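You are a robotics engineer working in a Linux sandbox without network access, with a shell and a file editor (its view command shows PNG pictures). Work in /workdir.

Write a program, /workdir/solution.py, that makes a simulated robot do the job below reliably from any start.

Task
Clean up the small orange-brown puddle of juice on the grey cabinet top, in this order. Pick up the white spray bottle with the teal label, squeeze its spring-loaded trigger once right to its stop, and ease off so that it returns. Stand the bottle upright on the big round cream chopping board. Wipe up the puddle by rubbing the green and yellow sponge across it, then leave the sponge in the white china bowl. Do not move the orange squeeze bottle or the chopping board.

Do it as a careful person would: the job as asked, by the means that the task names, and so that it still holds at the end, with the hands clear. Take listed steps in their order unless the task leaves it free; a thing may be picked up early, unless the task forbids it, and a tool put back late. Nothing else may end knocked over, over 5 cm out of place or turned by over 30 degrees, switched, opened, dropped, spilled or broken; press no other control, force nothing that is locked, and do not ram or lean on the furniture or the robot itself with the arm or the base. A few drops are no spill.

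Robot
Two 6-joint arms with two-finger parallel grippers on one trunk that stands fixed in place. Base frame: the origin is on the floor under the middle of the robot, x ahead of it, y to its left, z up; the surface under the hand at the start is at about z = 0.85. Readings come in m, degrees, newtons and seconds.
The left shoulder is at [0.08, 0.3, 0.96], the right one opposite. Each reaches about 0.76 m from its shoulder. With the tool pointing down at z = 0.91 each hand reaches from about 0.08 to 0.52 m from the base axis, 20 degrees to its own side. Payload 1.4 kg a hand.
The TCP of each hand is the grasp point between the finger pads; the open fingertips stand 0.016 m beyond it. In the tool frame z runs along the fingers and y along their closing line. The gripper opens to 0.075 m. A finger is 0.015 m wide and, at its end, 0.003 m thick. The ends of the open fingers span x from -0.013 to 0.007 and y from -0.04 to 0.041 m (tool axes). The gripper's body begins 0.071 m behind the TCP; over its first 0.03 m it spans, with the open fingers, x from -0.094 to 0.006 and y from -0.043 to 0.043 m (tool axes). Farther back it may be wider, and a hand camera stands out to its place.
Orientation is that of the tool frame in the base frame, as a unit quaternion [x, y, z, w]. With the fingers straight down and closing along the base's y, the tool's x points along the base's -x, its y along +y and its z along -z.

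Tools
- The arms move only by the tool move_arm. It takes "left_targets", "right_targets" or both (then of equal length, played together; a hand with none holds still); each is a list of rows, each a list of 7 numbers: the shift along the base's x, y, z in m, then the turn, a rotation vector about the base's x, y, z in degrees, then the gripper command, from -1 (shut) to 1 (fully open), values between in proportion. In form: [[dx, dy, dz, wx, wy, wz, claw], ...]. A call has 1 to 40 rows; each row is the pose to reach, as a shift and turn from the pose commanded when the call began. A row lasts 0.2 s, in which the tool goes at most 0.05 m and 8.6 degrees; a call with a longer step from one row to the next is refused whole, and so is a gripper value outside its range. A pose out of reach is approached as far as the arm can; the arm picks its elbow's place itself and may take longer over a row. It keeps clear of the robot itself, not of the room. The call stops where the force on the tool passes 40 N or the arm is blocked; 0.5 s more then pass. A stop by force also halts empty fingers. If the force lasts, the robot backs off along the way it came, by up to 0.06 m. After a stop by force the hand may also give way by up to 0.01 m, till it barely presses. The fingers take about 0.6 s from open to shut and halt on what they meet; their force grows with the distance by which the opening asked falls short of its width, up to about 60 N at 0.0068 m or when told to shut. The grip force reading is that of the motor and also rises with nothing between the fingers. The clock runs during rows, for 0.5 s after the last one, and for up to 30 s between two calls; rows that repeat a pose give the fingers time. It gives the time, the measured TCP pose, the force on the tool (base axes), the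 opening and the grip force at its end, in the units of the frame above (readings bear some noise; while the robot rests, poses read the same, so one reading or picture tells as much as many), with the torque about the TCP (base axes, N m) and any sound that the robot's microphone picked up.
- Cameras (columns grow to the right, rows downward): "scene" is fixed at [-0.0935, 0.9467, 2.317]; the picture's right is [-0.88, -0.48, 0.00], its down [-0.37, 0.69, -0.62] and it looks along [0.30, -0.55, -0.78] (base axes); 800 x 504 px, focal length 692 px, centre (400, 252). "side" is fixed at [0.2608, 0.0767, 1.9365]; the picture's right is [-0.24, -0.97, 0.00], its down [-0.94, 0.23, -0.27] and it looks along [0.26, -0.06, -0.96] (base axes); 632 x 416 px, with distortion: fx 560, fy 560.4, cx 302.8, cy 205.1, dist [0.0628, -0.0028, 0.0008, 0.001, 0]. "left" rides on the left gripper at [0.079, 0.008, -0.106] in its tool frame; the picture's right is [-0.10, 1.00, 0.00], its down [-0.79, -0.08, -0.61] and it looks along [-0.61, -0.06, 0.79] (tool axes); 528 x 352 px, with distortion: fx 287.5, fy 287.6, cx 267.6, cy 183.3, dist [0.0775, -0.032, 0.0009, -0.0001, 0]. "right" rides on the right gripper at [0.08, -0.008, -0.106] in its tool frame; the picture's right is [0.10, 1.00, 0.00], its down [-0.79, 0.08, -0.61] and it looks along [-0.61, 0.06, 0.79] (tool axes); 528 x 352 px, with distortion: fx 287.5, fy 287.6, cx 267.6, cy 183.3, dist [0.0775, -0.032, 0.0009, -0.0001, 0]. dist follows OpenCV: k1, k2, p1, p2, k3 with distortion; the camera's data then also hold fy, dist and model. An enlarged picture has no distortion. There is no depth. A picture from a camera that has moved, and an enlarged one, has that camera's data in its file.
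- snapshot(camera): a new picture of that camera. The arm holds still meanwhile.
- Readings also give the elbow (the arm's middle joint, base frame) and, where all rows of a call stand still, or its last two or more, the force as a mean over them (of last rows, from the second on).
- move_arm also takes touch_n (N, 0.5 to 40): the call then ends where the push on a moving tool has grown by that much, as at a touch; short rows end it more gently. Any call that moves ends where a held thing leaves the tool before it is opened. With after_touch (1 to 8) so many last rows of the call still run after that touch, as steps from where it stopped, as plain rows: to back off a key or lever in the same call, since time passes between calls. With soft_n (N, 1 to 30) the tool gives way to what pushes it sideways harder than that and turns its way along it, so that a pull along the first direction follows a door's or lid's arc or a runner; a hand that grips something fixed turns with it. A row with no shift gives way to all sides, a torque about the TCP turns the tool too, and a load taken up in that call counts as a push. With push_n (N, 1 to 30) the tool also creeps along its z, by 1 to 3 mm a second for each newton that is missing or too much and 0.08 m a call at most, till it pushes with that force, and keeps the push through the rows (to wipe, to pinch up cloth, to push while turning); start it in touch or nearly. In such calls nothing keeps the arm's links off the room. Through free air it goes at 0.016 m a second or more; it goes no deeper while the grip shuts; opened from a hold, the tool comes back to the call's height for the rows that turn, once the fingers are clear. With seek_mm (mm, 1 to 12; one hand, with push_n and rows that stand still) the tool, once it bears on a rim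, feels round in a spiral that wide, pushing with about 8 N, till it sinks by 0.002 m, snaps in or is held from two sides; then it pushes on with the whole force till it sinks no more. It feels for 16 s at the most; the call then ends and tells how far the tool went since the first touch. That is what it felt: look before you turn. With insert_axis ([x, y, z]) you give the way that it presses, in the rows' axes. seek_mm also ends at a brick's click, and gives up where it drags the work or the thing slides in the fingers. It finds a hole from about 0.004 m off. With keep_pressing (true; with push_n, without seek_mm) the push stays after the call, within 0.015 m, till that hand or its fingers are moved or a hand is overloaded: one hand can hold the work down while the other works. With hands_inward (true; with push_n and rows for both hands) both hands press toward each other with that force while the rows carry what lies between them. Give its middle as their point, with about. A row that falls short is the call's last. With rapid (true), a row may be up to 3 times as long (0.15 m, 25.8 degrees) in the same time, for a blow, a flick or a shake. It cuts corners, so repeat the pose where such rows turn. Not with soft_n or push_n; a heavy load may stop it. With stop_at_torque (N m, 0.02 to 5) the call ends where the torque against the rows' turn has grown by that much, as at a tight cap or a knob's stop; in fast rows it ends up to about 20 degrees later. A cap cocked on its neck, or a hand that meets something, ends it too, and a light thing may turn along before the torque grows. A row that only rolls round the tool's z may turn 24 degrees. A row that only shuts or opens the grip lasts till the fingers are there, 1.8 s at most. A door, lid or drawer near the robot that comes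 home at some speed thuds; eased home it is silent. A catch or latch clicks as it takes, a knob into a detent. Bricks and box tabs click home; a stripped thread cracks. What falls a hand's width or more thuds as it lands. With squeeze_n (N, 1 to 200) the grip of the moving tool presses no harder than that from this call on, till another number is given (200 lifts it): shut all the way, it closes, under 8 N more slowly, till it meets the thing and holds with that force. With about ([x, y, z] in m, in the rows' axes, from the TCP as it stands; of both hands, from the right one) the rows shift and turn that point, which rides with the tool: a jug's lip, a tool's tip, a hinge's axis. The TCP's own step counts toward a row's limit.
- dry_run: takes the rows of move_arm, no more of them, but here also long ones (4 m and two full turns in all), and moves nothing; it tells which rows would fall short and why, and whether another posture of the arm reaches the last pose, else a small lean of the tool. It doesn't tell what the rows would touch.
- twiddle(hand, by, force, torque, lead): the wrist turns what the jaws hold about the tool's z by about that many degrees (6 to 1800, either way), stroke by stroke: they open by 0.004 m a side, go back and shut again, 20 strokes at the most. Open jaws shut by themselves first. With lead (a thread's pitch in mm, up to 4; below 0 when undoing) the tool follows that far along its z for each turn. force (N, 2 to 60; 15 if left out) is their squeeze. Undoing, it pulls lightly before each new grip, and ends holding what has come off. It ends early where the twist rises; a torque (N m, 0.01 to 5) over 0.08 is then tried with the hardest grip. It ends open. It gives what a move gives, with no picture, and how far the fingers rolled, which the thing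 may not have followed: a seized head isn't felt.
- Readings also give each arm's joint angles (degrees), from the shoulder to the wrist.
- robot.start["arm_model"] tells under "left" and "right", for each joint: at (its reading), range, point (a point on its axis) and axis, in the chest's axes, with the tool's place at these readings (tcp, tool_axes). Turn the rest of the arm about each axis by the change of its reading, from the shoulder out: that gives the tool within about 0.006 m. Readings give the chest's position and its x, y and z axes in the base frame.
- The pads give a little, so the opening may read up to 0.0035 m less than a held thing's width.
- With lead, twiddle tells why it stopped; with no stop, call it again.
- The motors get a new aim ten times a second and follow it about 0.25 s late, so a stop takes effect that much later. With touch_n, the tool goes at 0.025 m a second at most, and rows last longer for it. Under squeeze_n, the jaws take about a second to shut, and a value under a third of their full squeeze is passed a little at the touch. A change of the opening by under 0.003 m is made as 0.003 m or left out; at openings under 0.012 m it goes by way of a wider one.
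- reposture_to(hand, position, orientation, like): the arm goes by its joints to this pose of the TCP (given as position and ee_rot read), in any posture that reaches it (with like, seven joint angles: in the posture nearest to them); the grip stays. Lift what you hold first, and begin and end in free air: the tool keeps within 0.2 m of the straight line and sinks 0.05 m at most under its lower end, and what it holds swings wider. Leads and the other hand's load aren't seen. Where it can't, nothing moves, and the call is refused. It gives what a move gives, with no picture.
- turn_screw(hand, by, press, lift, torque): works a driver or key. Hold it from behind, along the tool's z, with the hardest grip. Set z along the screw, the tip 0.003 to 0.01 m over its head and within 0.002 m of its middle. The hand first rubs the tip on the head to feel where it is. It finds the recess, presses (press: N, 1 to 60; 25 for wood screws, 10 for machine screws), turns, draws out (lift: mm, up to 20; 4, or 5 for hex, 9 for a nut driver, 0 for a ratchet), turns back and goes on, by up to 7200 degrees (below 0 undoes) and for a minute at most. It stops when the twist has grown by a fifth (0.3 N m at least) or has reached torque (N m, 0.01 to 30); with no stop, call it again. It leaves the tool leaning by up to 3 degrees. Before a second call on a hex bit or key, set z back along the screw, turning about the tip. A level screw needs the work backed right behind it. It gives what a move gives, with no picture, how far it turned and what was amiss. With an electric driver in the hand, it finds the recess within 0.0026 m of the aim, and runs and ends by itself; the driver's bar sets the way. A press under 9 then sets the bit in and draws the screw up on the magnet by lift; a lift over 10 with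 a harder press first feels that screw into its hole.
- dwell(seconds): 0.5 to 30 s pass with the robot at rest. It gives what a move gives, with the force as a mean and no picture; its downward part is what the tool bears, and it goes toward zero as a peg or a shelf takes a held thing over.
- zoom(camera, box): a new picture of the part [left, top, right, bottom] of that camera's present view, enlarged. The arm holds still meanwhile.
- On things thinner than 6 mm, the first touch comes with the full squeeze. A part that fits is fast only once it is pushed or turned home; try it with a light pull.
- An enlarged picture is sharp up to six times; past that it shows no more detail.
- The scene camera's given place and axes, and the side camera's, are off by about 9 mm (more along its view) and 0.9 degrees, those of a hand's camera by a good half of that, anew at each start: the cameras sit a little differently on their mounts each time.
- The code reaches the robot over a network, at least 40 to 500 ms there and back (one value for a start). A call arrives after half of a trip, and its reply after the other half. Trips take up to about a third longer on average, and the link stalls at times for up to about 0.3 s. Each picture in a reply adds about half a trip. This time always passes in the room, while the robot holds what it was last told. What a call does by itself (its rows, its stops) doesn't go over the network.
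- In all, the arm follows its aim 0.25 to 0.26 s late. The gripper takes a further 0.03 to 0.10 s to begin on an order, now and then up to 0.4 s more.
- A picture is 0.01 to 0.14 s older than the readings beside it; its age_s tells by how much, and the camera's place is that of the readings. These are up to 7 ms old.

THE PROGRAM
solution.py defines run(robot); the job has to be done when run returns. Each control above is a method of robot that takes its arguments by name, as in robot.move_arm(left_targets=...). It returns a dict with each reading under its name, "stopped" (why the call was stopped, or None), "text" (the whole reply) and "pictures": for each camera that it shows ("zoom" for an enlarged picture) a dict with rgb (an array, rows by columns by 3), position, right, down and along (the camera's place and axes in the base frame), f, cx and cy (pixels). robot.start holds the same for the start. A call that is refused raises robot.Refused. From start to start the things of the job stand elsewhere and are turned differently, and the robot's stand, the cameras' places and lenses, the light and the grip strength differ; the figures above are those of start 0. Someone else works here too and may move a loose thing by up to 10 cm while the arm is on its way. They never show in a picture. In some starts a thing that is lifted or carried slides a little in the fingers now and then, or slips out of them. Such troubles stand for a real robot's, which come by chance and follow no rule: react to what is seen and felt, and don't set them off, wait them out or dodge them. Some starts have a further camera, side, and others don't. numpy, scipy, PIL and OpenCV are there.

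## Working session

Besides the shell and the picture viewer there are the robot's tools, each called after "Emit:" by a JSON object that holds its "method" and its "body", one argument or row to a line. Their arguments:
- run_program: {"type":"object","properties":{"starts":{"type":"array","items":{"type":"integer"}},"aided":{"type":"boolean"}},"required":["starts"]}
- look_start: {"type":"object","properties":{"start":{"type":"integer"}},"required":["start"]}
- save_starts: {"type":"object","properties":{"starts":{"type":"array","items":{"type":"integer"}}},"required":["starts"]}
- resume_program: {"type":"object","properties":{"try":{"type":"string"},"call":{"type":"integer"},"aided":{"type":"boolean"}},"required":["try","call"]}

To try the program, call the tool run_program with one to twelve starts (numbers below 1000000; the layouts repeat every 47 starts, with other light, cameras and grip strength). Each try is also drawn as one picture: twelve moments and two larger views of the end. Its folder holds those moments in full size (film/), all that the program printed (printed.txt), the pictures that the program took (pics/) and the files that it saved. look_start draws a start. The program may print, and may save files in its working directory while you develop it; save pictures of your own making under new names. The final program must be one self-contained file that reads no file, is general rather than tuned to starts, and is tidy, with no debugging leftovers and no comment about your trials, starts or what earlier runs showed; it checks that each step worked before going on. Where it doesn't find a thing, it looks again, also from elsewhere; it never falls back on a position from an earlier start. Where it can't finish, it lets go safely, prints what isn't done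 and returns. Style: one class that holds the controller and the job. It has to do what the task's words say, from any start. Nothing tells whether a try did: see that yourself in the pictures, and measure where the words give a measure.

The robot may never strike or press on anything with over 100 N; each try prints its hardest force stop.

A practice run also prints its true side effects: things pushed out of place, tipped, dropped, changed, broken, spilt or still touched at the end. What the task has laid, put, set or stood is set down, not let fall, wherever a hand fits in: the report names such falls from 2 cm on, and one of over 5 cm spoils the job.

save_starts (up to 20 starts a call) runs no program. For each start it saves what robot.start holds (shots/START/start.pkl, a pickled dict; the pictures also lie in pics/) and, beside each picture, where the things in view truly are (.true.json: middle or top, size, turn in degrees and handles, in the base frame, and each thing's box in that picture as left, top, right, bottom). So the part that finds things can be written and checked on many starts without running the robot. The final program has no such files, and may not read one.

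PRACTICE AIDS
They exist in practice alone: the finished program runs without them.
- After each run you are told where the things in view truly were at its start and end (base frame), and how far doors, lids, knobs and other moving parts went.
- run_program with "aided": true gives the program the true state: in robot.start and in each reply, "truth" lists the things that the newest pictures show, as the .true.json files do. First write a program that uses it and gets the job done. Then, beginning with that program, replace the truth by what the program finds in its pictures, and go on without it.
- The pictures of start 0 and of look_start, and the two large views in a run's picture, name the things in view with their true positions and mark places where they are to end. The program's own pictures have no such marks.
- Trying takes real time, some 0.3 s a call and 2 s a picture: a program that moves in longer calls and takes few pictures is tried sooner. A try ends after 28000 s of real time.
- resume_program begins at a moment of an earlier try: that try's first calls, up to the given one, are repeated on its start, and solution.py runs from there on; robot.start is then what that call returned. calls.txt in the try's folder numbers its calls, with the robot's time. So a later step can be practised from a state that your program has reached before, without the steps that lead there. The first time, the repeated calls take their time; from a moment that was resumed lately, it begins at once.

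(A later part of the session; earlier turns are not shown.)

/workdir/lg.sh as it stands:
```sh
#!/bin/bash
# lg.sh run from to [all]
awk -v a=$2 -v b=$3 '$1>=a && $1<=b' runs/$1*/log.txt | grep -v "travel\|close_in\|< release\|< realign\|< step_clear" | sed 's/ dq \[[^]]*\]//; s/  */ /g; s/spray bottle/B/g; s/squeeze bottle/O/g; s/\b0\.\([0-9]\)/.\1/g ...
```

Emit:
{"method": "run_program", "body": {
  "starts": [0,2,3,4,10,19],
  "aided": true
}}

```text
start 0: the program ran to its end; ended at 188 s after 103 calls; force stops 0; side effects: none; picture: runs/011_start0/film.png
truly, at the start (base frame, m): spray bottle middle [0.597, -0.1, 0.985], turned 72.0 degrees; spray bottle trigger middle [0.586, -0.135, 1.075], turned to -0.0 degrees (shut 0.0, open 20.0); chopping board middle [0.566, 0.255, 0.858], turned 94.0 degrees; sponge middle [0.436, -0.216, 0.867]; china bowl middle [0.621, -0.266, 0.878], turned 85.0 degrees; chilli squeeze bottle middle [0.446, -0.342, 0.956], turned 25.0 degrees; cabinet drawer middle [0.499, 0.233, 0.688], slid to 0.0 (shut 0.0, open 0.26); sink scraper middle [0.578, 0.496, 0.859], turned -88.0 degrees; dish soap bottle middle [0.732, 0.532, 0.957], turned -40.0 degrees; spice jar middle [0.465, -0.446, 1.278], turned -115.0 degrees; spice jar middle [0.52, -0.483, 1.284], turned -110.0 degrees; freezer door middle [0.287, -0.665, 1.005], turned to 0.0 degrees (shut 0.0, open 110.0); spice jar middle [0.413, -0.478, 1.28], turned -118.0 degrees
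truly, at the end (base frame, m): spray bottle middle [0.572, 0.24, 1.001], turned 132.0 degrees; spray bottle trigger middle [0.596, 0.212, 1.092], turned to -0.0 degrees (shut 0.0, open 20.0); chopping board middle [0.566, 0.255, 0.858], turned 94.0 degrees; sponge middle [0.625, -0.269, 0.876]; china bowl middle [0.621, -0.266, 0.878], turned 85.0 degrees; chilli squeeze bottle middle [0.446, -0.342, 0.956], turned 25.0 degrees; spice jar middle [0.465, -0.446, 1.278], turned -115.0 degrees; spice jar middle [0.413, -0.478, 1.28], turned -118.0 degrees; spice jar lid middle [0.465, -0.446, 1.323], turned -115.0 degrees; spice jar lid middle [0.413, -0.478, 1.327], turned -118.0 degrees; spice jar middle [0.392, -0.54, 1.278], turned -132.0 degrees; spice jar middle [0.52, -0.483, 1.284], turned -110.0 degrees; spice jar middle [0.472, -0.522, 1.28], turned -120.0 degrees; spice jar lid middle [0.392, -0.54, 1.323], turned -132.0 degrees; cabinet drawer middle [0.499, 0.233, 0.688], slid to 0.0 (shut 0.0, open 0.26); spice jar lid middle [0.472, -0.522, 1.327], turned -120.0 degrees
truly, parts that move: spray bottle trigger turns from 0 (shut) to 20 (open) degrees: -0 at the start, -0 to 20 on the way, -0 at the end; cabinet drawer slides from 0 (shut) to 260 (open) mm: 0 at the start, 0 to 0 on the way, 0 at the end; freezer door turns from 0 (shut) to 110 (open) degrees: 0 at the start, 0 to 0 on the way, 0 at the end; sink tap knob turns from 0 (shut) to 120 (open) degrees: 0 at the start, 0 to 0 on the way, 0 at the end; tall cabinet door turns from 0 (shut) to 88 (open) degrees: 0 at the start, 0 to 0 on the way, 0 at the end
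The job is done.

start 2: the program ran to its end; ended at 165 s after 97 calls; force stops 0; side effects: none; picture: runs/011_start2/film.png
truly, at the start (base frame, m): spray bottle middle [0.575, -0.127, 0.985], turned -90.0 degrees; spray bottle trigger middle [0.575, -0.091, 1.075], turned to -0.0 degrees (shut 0.0, open 20.0); chopping board middle [0.535, 0.135, 0.858], turned -90.0 degrees; sponge middle [0.486, -0.267, 0.866]; china bowl middle [0.693, -0.295, 0.878], turned -77.0 degrees; chilli squeeze bottle middle [0.482, -0.384, 0.955], turned -176.0 degrees; cabinet drawer middle [0.499, 0.183, 0.688], slid to 0.0 (shut 0.0, open 0.26); sink scraper middle [0.578, 0.446, 0.859], turned -88.0 degrees; dish soap bottle middle [0.732, 0.482, 0.957], turned -40.0 degrees; freezer door middle [0.287, -0.715, 1.005], turned to 0.0 degrees (shut 0.0, open 110.0); tall cabinet door middle [0.394, -0.221, 0.466], turned to 0.0 degrees (shut 0.0, open 88.0); sink colander middle [0.525, 0.722, 0.818], turned -90.0 degrees
truly, at the end (base frame, m): spray bottle middle [0.513, 0.131, 1.001], turned -64.0 degrees; spray bottle trigger middle [0.497, 0.164, 1.092], turned to -0.0 degrees (shut 0.0, open 20.0); chopping board middle [0.535, 0.135, 0.858], turned -90.0 degrees; sponge middle [0.698, -0.294, 0.877]; china bowl middle [0.693, -0.295, 0.878], turned -77.0 degrees; chilli squeeze bottle middle [0.482, -0.384, 0.955], turned -176.0 degrees; spice jar middle [0.465, -0.496, 1.278], turned -115.0 degrees; spice jar middle [0.413, -0.528, 1.28], turned -118.0 degrees; sink scraper middle [0.578, 0.446, 0.859], turned -88.0 degrees; spice jar lid middle [0.465, -0.496, 1.323], turned -115.0 degrees; spice jar lid middle [0.413, -0.528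, 1.327], turned -118.0 degrees; cabinet drawer middle [0.499, 0.183, 0.688], slid to 0.0 (shut 0.0, open 0.26); spice jar middle [0.392, -0.59, 1.278], turned -132.0 degrees; spice jar middle [0.52, -0.533, 1.284], turned -110.0 degrees
truly, parts that move: spray bottle trigger turns from 0 (shut) to 20 (open) degrees: -0 at the start, -0 to 20 on the way, -0 at the end; cabinet drawer slides from 0 (shut) to 260 (open) mm: 0 at the start, 0 to 0 on the way, 0 at the end; freezer door turns from 0 (shut) to 110 (open) degrees: 0 at the start, 0 to 0 on the way, 0 at the end; tall cabinet door turns from 0 (shut) to 88 (open) degrees: 0 at the start, 0 to 0 on the way, 0 at the end
The job is done.

start 3: the program ran to its end; ended at 165 s after 95 calls; force stops 0; side effects: none; picture: runs/011_start3/film.png
truly, at the start (base frame, m): spray bottle middle [0.645, -0.122, 0.985], turned -80.0 degrees; spray bottle trigger middle [0.639, -0.085, 1.075], turned to -0.0 degrees (shut 0.0, open 20.0); chopping board middle [0.587, 0.152, 0.858], turned 96.0 degrees; sponge middle [0.499, -0.299, 0.866]; china bowl middle [0.725, -0.355, 0.878], turned 39.0 degrees; chilli squeeze bottle middle [0.489, -0.403, 0.956], turned 10.0 degrees; cabinet drawer middle [0.549, 0.183, 0.688], slid to 0.0 (shut 0.0, open 0.26); sink scraper middle [0.628, 0.446, 0.859], turned -88.0 degrees; dish soap bottle middle [0.782, 0.482, 0.957], turned -40.0 degrees; tall cabinet door middle [0.444, -0.221, 0.466], turned to 0.0 degrees (shut 0.0, open 88.0); freezer door middle [0.337, -0.715, 1.005], turned to 0.0 degrees (shut 0.0, open 110.0)
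truly, at the end (base frame, m): spray bottle middle [0.6, 0.152, 1.001], turned -130.0 degrees; spray bottle trigger middle [0.623, 0.18, 1.091], turned to -0.0 degrees (shut 0.0, open 20.0); chopping board middle [0.587, 0.152, 0.858], turned 96.0 degrees; sponge middle [0.726, -0.353, 0.876]; china bowl middle [0.725, -0.355, 0.878], turned 39.0 degrees; chilli squeeze bottle middle [0.489, -0.403, 0.956], turned 10.0 degrees; spice jar middle [0.463, -0.528, 1.28], turned -118.0 degrees; spice jar middle [0.515, -0.496, 1.278], turned -115.0 degrees; spice jar lid middle [0.463, -0.528, 1.327], turned -118.0 degrees; spice jar lid middle [0.515, -0.496, 1.323], turned -115.0 degrees; sink scraper middle [0.628, 0.446, 0.859], turned -88.0 degrees; cabinet drawer middle [0.549, 0.183, 0.688], slid to 0.0 (shut 0.0, open 0.26)
truly, parts that move: spray bottle trigger turns from 0 (shut) to 20 (open) degrees: -0 at the start, -0 to 20 on the way, -0 at the end; cabinet drawer slides from 0 (shut) to 260 (open) mm: 0 at the start, 0 to 0 on the way, 0 at the end; tall cabinet door turns from 0 (shut) to 88 (open) degrees: 0 at the start, 0 to 0 on the way, 0 at the end; freezer door turns from 0 (shut) to 110 (open) degrees: 0 at the start, 0 to 0 on the way, 0 at the end
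The job is done.

start 4: the program ran to its end; ended at 179 s after 96 calls; force stops 0; side effects: none; picture: runs/011_start4/film.png
truly, at the start (base frame, m): spray bottle middle [0.699, -0.043, 0.985], turned 11.0 degrees; spray bottle trigger middle [0.663, -0.05, 1.075], turned to -0.0 degrees (shut 0.0, open 20.0); chopping board middle [0.618, 0.254, 0.858], turned -89.0 degrees; sponge middle [0.562, -0.223, 0.866]; china bowl middle [0.747, -0.312, 0.878], turned -64.0 degrees; chilli squeeze bottle middle [0.577, -0.322, 0.955], turned -160.0 degrees; cabinet drawer middle [0.599, 0.233, 0.688], slid to 0.0 (shut 0.0, open 0.26); sink scraper middle [0.678, 0.496, 0.859], turned -88.0 degrees; freezer door middle [0.387, -0.665, 1.005], turned to 0.0 degrees (shut 0.0, open 110.0); spice jar middle [0.513, -0.478, 1.28], turned -118.0 degrees; tall cabinet door middle [0.494, -0.171, 0.466], turned to 0.0 degrees (shut 0.0, open 88.0)
truly, at the end (base frame, m): spray bottle middle [0.572, 0.199, 1.001], turned 39.0 degrees; spray bottle trigger middle [0.543, 0.176, 1.092], turned to -0.0 degrees (shut 0.0, open 20.0); chopping board middle [0.618, 0.254, 0.858], turned -89.0 degrees; sponge middle [0.749, -0.314, 0.875]; china bowl middle [0.747, -0.312, 0.878], turned -64.0 degrees; chilli squeeze bottle middle [0.577, -0.322, 0.955], turned -160.0 degrees; spice jar middle [0.513, -0.478, 1.28], turned -118.0 degrees; spice jar middle [0.565, -0.446, 1.278], turned -115.0 degrees; spice jar lid middle [0.513, -0.478, 1.327], turned -118.0 degrees; spice jar middle [0.492, -0.54, 1.278], turned -132.0 degrees; spice jar lid middle [0.565, -0.446, 1.323], turned -115.0 degrees
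truly, parts that move: spray bottle trigger turns from 0 (shut) to 20 (open) degrees: -0 at the start, -0 to 20 on the way, -0 at the end; cabinet drawer slides from 0 (shut) to 260 (open) mm: 0 at the start, 0 to 0 on the way, 0 at the end; freezer door turns from 0 (shut) to 110 (open) degrees: 0 at the start, 0 to 0 on the way, 0 at the end; tall cabinet door turns from 0 (shut) to 88 (open) degrees: 0 at the start, 0 to 0 on the way, 0 at the end
The job is done.

start 10: the program ran to its end; ended at 1152 s after 1099 calls; force stops 0; side effects: bench sponge was laid on the spill, not wiped over it; picture: runs/011_start10/film.png
truly, at the start (base frame, m): spray bottle middle [0.689, -0.007, 0.985], turned -175.0 degrees; spray bottle trigger middle [0.726, -0.004, 1.075], turned to -0.0 degrees (shut 0.0, open 20.0); chopping board middle [0.724, 0.287, 0.858], turned -98.0 degrees; sponge middle [0.535, -0.128, 0.867]; china bowl middle [0.707, -0.256, 0.878], turned -11.0 degrees; chilli squeeze bottle middle [0.524, -0.269, 0.956], turned -88.0 degrees; cabinet drawer middle [0.599, 0.283, 0.688], slid to 0.0 (shut 0.0, open 0.26); sink scraper middle [0.678, 0.546, 0.859], turned -88.0 degrees; freezer door middle [0.387, -0.615, 1.005], turned to 0.0 degrees (shut 0.0, open 110.0); tall cabinet door middle [0.494, -0.121, 0.466], turned to 0.0 degrees (shut 0.0, open 88.0)
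truly, at the end (base frame, m): spray bottle middle [0.762, 0.266, 1.001], turned 147.0 degrees; spray bottle trigger middle [0.792, 0.246, 1.092], turned to -0.0 degrees (shut 0.0, open 20.0); chopping board middle [0.724, 0.287, 0.858], turned -98.0 degrees; sponge middle [0.515, -0.121, 0.867]; china bowl middle [0.707, -0.256, 0.878], turned -11.0 degrees; chilli squeeze bottle middle [0.524, -0.269, 0.956], turned -88.0 degrees; spice jar middle [0.513, -0.428, 1.28], turned -118.0 degrees; spice jar middle [0.565, -0.396, 1.278], turned -115.0 degrees; spice jar lid middle [0.513, -0.428, 1.327], turned -118.0 degrees; spice jar middle [0.492, -0.49, 1.278], turned -132.0 degrees; spice jar lid middle [0.565, -0.396, 1.323], turned -115.0 degrees; spice jar lid middle [0.492, -0.49, 1.323], turned -132.0 degrees; freezer door middle [0.387, -0.615, 1.005], turned to 0.0 degrees (shut 0.0, open 110.0); spice jar middle [0.572, -0.472, 1.28], turned -120.0 degrees; spice jar middle [0.62, -0.433, 1.284], turned -110.0 degrees; spice jar middle [0.484, -0.567, 1.281], turned -138.0 degrees
truly, parts that move: spray bottle trigger turns from 0 (shut) to 20 (open) degrees: -0 at the start, -0 to 20 on the way, -0 at the end; cabinet drawer slides from 0 (shut) to 260 (open) mm: 0 at the start, 0 to 0 on the way, 0 at the end; freezer door turns from 0 (shut) to 110 (open) degrees: 0 at the start, 0 to 0 on the way, 0 at the end; tall cabinet door turns from 0 (shut) to 88 (open) degrees: 0 at the start, 0 to 0 on the way, 0 at the end; sink tap knob turns from 0 (shut) to 120 (open) degrees: 0 at the start, 0 to 0 on the way, 0 at the end
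Stopping: the sponge could not be handled
Not done: wipe up the puddle; leave the sponge in the bowl.

start 19: the program ran to its end; ended at 310 s after 216 calls; force stops 0; side effects: bench sponge was laid on the spill, not wiped over it; picture: runs/011_start19/film.png
truly, at the start (base frame, m): spray bottle middle [0.697, -0.077, 0.985], turned 129.0 degrees; spray bottle trigger middle [0.72, -0.105, 1.075], turned to -0.0 degrees (shut 0.0, open 20.0); chopping board middle [0.635, 0.185, 0.858], turned -90.0 degrees; sponge middle [0.529, -0.207, 0.867]; china bowl middle [0.713, -0.32, 0.878], turned 90.0 degrees; chilli squeeze bottle middle [0.52, -0.304, 0.956], turned -86.0 degrees; cabinet drawer middle [0.599, 0.233, 0.688], slid to 0.0 (shut 0.0, open 0.26); sink scraper middle [0.678, 0.496, 0.859], turned -88.0 degrees; freezer door middle [0.387, -0.665, 1.005], turned to 0.0 degrees (shut 0.0, open 110.0)
truly, at the end (base frame, m): spray bottle middle [0.665, -0.045, 0.985], turned -152.0 degrees; spray bottle trigger middle [0.698, -0.028, 1.075], turned to -0.0 degrees (shut 0.0, open 20.0); chopping board middle [0.635, 0.185, 0.858], turned -90.0 degrees; sponge middle [0.529, -0.207, 0.867]; china bowl middle [0.713, -0.32, 0.878], turned 90.0 degrees; chilli squeeze bottle middle [0.52, -0.304, 0.956], turned -86.0 degrees; spice jar middle [0.513, -0.478, 1.28], turned -118.0 degrees; spice jar middle [0.565, -0.446, 1.278], turned -115.0 degrees; spice jar lid middle [0.513, -0.478, 1.327], turned -118.0 degrees; spice jar middle [0.492, -0.54, 1.278], turned -132.0 degrees; spice jar lid middle [0.565, -0.446, 1.323], turned -115.0 degrees
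truly, parts that move: spray bottle trigger turns from 0 (shut) to 20 (open) degrees: -0 at the start, -0 to -0 on the way, -0 at the end; cabinet drawer slides from 0 (shut) to 260 (open) mm: 0 at the start, 0 to 0 on the way, 0 at the end; freezer door turns from 0 (shut) to 110 (open) degrees: 0 at the start, 0 to 0 on the way, 0 at the end
Stopping: the spray bottle could not be handled
Not done: squeeze the trigger; stand the bottle on the board; wipe up the puddle; leave the sponge in the bowl.
```

```bash
cd /workdir; grep -h "fingers agreed" runs/011_*/log.txt | awk '{printf $4" "}'; echo; grep -h END runs/011_*/log.txt | sed 's/.*mount//' | cut -c1-90; grep -n "pick_sponge right" runs/011_start10/log.txt | head -2; N=$(grep "pick_sponge right" runs/011_start10/log.txt | head -1 | awk '{print $1}'); ./lg.sh 011_start10 $N $((N+24)); echo; ./lg.sh 011_start19 14 62 | grep -v spot
```

```text
0.71 0.52 0.61 0.58 0.67 0.60 0.32 0.33 0.25 0.25 0.65 0.58 0.66 0.50 0.63 0.54 0.44 0.61 0.47 0.62 
 {left:<-0.0111 -0.0015 0.0067 o -0 -0 0>,right:<0.0023 -0.0014 0.0042 o 0 -0 -0>} offset 
 {left:<0.0006 0.0026 0.0027 o -0 -0 0>,right:<0.0109 0.0020 -0.0078 o -0 -0 0>} offset {s
 {left:<0.0000 0.0000 0.0000 o 0 0 0>,right:<0.0000 0.0000 0.0000 o 0 0 0>} offset {scene:
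 {left:<0.0060 -0.0004 -0.0047 o 0 -0 0>,right:<-0.0037 -0.0054 0.0060 o 0 -0 -0>} offset 
 {left:<-0.0044 -0.0031 0.0101 o 0 -0 -0>,right:<-0.0049 0.0054 0.0097 o -0 -0 0>} offset 
 {left:<0.0036 -0.0033 -0.0018 o 0 -0 -0>,right:<0.0053 -0.0014 0.0023 o 0 -0 -0>} offset 
300:159 > pick_sponge right
368:206 > pick_sponge right
159 < spot board = (.8295,<.7329 .2775 .8500 o -0 0 0>) TRUE [.724, .287, .858] yaw -98.0 tilt 0 
159 < spot B = (.6133,<.7678 .2584 .8660 o -35 0 0>) TRUE [.762, .266, 1.001] yaw 147.0 tilt 0 trig -.0 
159 < bottle_is_on_board = True 
159 > pick_sponge right
160 < spot sponge = (.8748,<.5452 -.1351 .8660 o 174 0 0>) TRUE [.535, -.128, .867] yaw 174 top .882 
161 < spot O = (.7452,<.5335 -.2792 .8500 o 6 0 0>) TRUE [.524, -.269, .956] yaw -88.0 tilt 0 
161 < spot bowl = (.8759,<.7172 -.2615 .8500 o -0 0 0>) TRUE [.707, -.256, .878] yaw -11.0 tilt 0 
161 < sponge_grasps right = (.1533,<.0000 .0000 .0080 t -180 50 0>,[-.208 0 -.978]) 
161 route gaps .070 .042 .042 .0s
162 . 222.9 r 10 <.5018 -.1380 .9526 t -4 49 -3> e [-11 -6 17] F9 w .0748 .1 
163 < spot sponge = (.8633,<.5450 -.1345 .8660 o 174 0 0>) TRUE [.535, -.128, .867] yaw 174 top .882 
164 track .81
164 < sight_of right sponge = <.5310 -.1240 .8674 o 172 -0 -1> TRUE [.535, -.128, .867] yaw 174 top .882 
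165 . 224.9 r 3 <.4980 -.1294 .9320 t -5 49 -2> e [-12 -7 17] F2 w .0748 .1 
166 . 226.0 r 2 <.5055 -.1248 .9216 t -6 50 -1> e [-5 -2 6] F4 w .0748 .0 
167 . 227.1 r 2 <.5102 -.1268 .9231 t -7 49 -0> e [ 0 -4 8] F4 w .0748 .0 
168 . 228.2 r 2 <.5103 -.1268 .9231 t -7 49 -0> e [ 0 -4 8] F4 w .0748 .1 
169 track .79
169 < sight_of right sponge = <.5341 -.1267 .8660 o 172 -1 -2> TRUE [.535, -.128, .867] yaw 174 top .882 
170 . 229.4 r 1 <.5147 -.1302 .9225 t -7 50 1> e [ 1 -5 8] F8 w .0748 .0 
171 . 230.5 r 2 <.5157 -.1291 .9231 t -7 50 1> e [ 2 -4 9] F5 w .0748 .1 
172 . 231.6 r 2 <.5159 -.1291 .9228 t -7 50 1> e [ 2 -4 9] F2 w .0748 .0 
173 . 232.7 r 2 <.5135 -.1301 .9179 t -7 50 0> e [ 0 -5 4] F2 w .0748 .1 
174 track .79
174 < sight_of right sponge = <.5340 -.1264 .8664 o 172 -1 -2> TRUE [.535, -.128, .867] yaw 174 top .882 
175 . 233.9 r 1 <.5132 -.1303 .9187 t -7 50 0> e [-1 -5 4] F5 w .0748 .0 
176 . 235.1 r 2 <.5166 -.1281 .9251 t -7 50 1> e [ 3 -3 11] F5 w .0748 .1 
177 . 236.2 r 2 <.5137 -.1295 .9180 t -7 50 1> e [ 0 -4 3] F2 w .0748 .1 
178 . 237.3 r 2 <.5162 -.1293 .9244 t -7 50 1> e [ 2 -4 10] F6 w .0748 .1 
179 track .79
179 < sight_of right sponge = <.5342 -.1263 .8661 o 172 -1 -2> TRUE [.535, -.128, .867] yaw 174 top .882 
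180 . 238.5 r 1 <.5161 -.1283 .9242 t -7 50 1> e [ 2 -3 10] F2 w .0748 .1 
181 . 239.6 r 2 <.5152 -.1296 .9210 t -7 50 1> e [ 1 -4 7] F1 w .0748 .2 
182 . 240.7 r 2 <.5152 -.1288 .9229 t -7 50 1> e [ 1 -4 9] F5 w .0748 .2 
183 . 241.8 r 2 <.5154 -.1297 .9224 t -7 50 1> e [ 1 -5 8] F5 w .0748 .1 

 14 < prepare = None 24s
 17 < locate_puddle = None 
 17 > pick_bottle (left,right)
 19 < head_grasps left = (4.742,<.0020 .0000 .2540 t 20 -8 0>,<.0020 .0000 .2540 t -0 -8 0>) 
 19 < head_grasps right = (3.983,<.0020 .0000 .2540 t 35 -8 0>,<.0020 .0000 .2540 t -0 -8 0>) 
 19 route gaps .114 .068 .071 .0s
 20 . 51.1 r 12 <.5829 -.0335 1.0882 t -16 -8 0> e [-1 0 1] F5 w .0749 .0 
 22 track .83
 22 < sight_of right B = <.6672 -.0652 .8538 o -51 0 1> TRUE [.697, -.077, .985] yaw 129.0 tilt 0 trig -.0 
 23 . 53.9 r 3 <.5938 -.0522 1.0936 t -16 -8 1> e [ 1 0 -3] F7 w .0749 .0 
 24 track .81
 24 < sight_of right B = <.6703 -.0656 .8562 o -52 1 2> TRUE [.697, -.077, .985] yaw 129.0 tilt 0 trig -.0 
 25 . 57.3 r 10 <.6663 -.0743 1.1112 t -17 -9 2> e [-1 -1 1] F7 w .0749 .0 
 26 track .84
 26 < sight_of right B = <.6735 -.0632 .8550 o -52 0 2> TRUE [.697, -.077, .985] yaw 129.0 tilt 0 trig -.0 
 27 . 59.0 r 1 <.6678 -.0711 1.1098 t -17 -9 2> e [-1 -1 1] F8 w .0749 .1 
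 28 track .83
 28 < sight_of right B = <.6718 -.0607 .8546 o -52 -0 2> TRUE [.697, -.077, .985] yaw 129.0 tilt 0 trig -.0 
 29 . 60.5 r 1 <.6668 -.0664 1.1122 t -17 -9 2> e [0 1 4] F2 w .0749 .0 
 30 . 61.8 r 2 <.6661 -.0674 1.1029 t -17 -9 1> e [-1 0 -6] F2 w .0749 .0 
 31 . 63.0 r 2 <.6668 -.0679 1.1094 t -17 -9 2> e [ 0 -1 1] F2 w .0749 .0 
 32 track .81
 32 < sight_of right B = <.6705 -.0650 .8541 o -51 -1 1> TRUE [.697, -.077, .985] yaw 129.0 tilt 0 trig -.0 
 32 > realign [-.031 -.002 .004]
 33 . 65.2 r 2 <.6662 -.0667 1.1098 t -17 -9 2> e [-1 0 1] F7 w .024 51.8 
 33 < take_hold right B = True 
 34 . 67.3 r 6 <.6678 -.0685 1.1151 t -17 -9 1> e [ 1 -1 -3] F11 w .024 52.3 
 35 . 69.1 r 5 <.6689 -.0648 1.1388 t -17 -7 -0> e [ 2 2 -15] F11 w .024 52.1 
 36 . 70.3 r 2 <.6686 -.0655 1.1412 t -17 -8 0> e [ 2 2 -12] F9 w .024 52.2 
 37 . 71.6 r 2 <.6684 -.0657 1.1451 t -17 -8 1> e [ 2 1 -8] F11 w .024 51.5 
 38 . 72.8 r 2 <.6678 -.0670 1.1477 t -17 -8 1> e [ 1 0 -6] F10 w .024 51.8 
 38 < pick_bottle = right 
 38 > squeeze_trigger right
 39 . 76.1 r 12 <.6426 -.0513 1.1500 t 26 -8 1> e [ 1 -1 -4] F14 w .024 51.7 
 39 route gaps .115 .063 .063 .0s
 40 . 79.9 l 14 <.6071 .0466 1.0734 t -64 -15 0> e [-1 -1 2] F6 w .0749 .0 
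 41 track .70
 41 < sight_of left B = <.6482 -.0180 .8656 o 32 -0 2> TRUE [.66, -.046, 1.013] yaw -152.0 tilt 3 trig -.0 
 42 . 82.5 l 6 <.6395 .0181 1.0610 t -58 -12 1> e [-1 0 1] F11 w .0749 .1 
 43 track .72
 43 < sight_of left B = <.6485 -.0184 .8670 o 30 -1 2> TRUE [.66, -.046, 1.013] yaw -152.0 tilt 3 trig -.0 
 44 . 85.2 l 6 <.6592 -.0157 1.0723 t -59 -13 1> e [-2 0 2] F9 w .0749 .1 
 45 . 86.4 l 2 <.6617 -.0154 1.0677 t -60 -12 0> e [ 1 0 -2] F1 w .0749 .0 
 46 track .68
 46 < sight_of left B = <.6530 -.0182 .8672 o 28 -1 2> TRUE [.66, -.046, 1.013] yaw -152.0 tilt 3 trig -.0 
 47 . 88.0 l 1 <.6641 -.0128 1.0711 t -62 -13 1> e [0 0 1] F12 w .0749 .0 
 48 track .68
 48 < sight_of left B = <.6545 -.0164 .8663 o 29 -1 2> TRUE [.66, -.046, 1.013] yaw -152.0 tilt 3 trig -.0 
 49 . 90.3 l 2 <.6541 -.0238 1.0731 t -64 -14 1> e [-10 -11 3] F4 w .0276 51.7 
 50 . 92.1 l 2 <.6622 -.0139 1.0726 t -63 -14 1> e [-2 -1 3] F7 w .0744 .0 
 51 . 94.3 l 7 <.6277 .0581 1.0448 t -61 -13 -0> e [ 2 1 -6] F5 w .0744 .0 
 51 < squeeze_trigger = False 
 51 > squeeze_trigger right
 52 . 95.4 r 1 <.6424 -.0516 1.1507 t 26 -9 1> e [ 1 -1 -3] F9 w .024 52.7 
 52 route gaps .050 .050 .063 .0s
 53 . 96.5 l 1 <.6098 .0476 1.0671 t -64 -15 -0> e [ 2 0 -5] F8 w .0744 .1 
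 54 track .72
 54 < sight_of left B = <.6469 -.0178 .8669 o 32 -1 3> TRUE [.662, -.048, 1.015] yaw -152.0 tilt 2 trig -.0 
 55 . 99.0 l 6 <.6386 .0158 1.0620 t -58 -12 1> e [-1 0 1] F7 w .0744 .0 
 56 track .73
 56 < sight_of left B = <.6506 -.0208 .8693 o 30 -1 2> TRUE [.662, -.048, 1.015] yaw -152.0 tilt 2 trig -.0 
 57 . 100.6 l 1 <.6428 .0144 1.0640 t -60 -12 1> e [ 0 -1 1] F9 w .0744 .0 
 58 track .74
 58 < sight_of left B = <.6524 -.0169 .8689 o 30 -1 2> TRUE [.662, -.048, 1.015] yaw -152.0 tilt 2 trig -.0 
 59 . 102.2 l 1 <.6454 .0202 1.0643 t -60 -12 1> e [1 1 1] F4 w .0744 .0 
 60 track .72
 60 < sight_of left B = <.6528 -.0180 .8688 o 30 -1 2> TRUE [.662, -.048, 1.015] yaw -152.0 tilt 2 trig -.0 
 61 . 104.8 l 6 <.6632 -.0159 1.0722 t -60 -13 1> e [ 0 -1 0] F12 w .0744 .0 
 62 track .68
 62 < sight_of left B = <.6548 -.0205 .8685 o 28 -1 2> TRUE [.662, -.048, 1.015] yaw -152.0 tilt 2 trig -.0 
```

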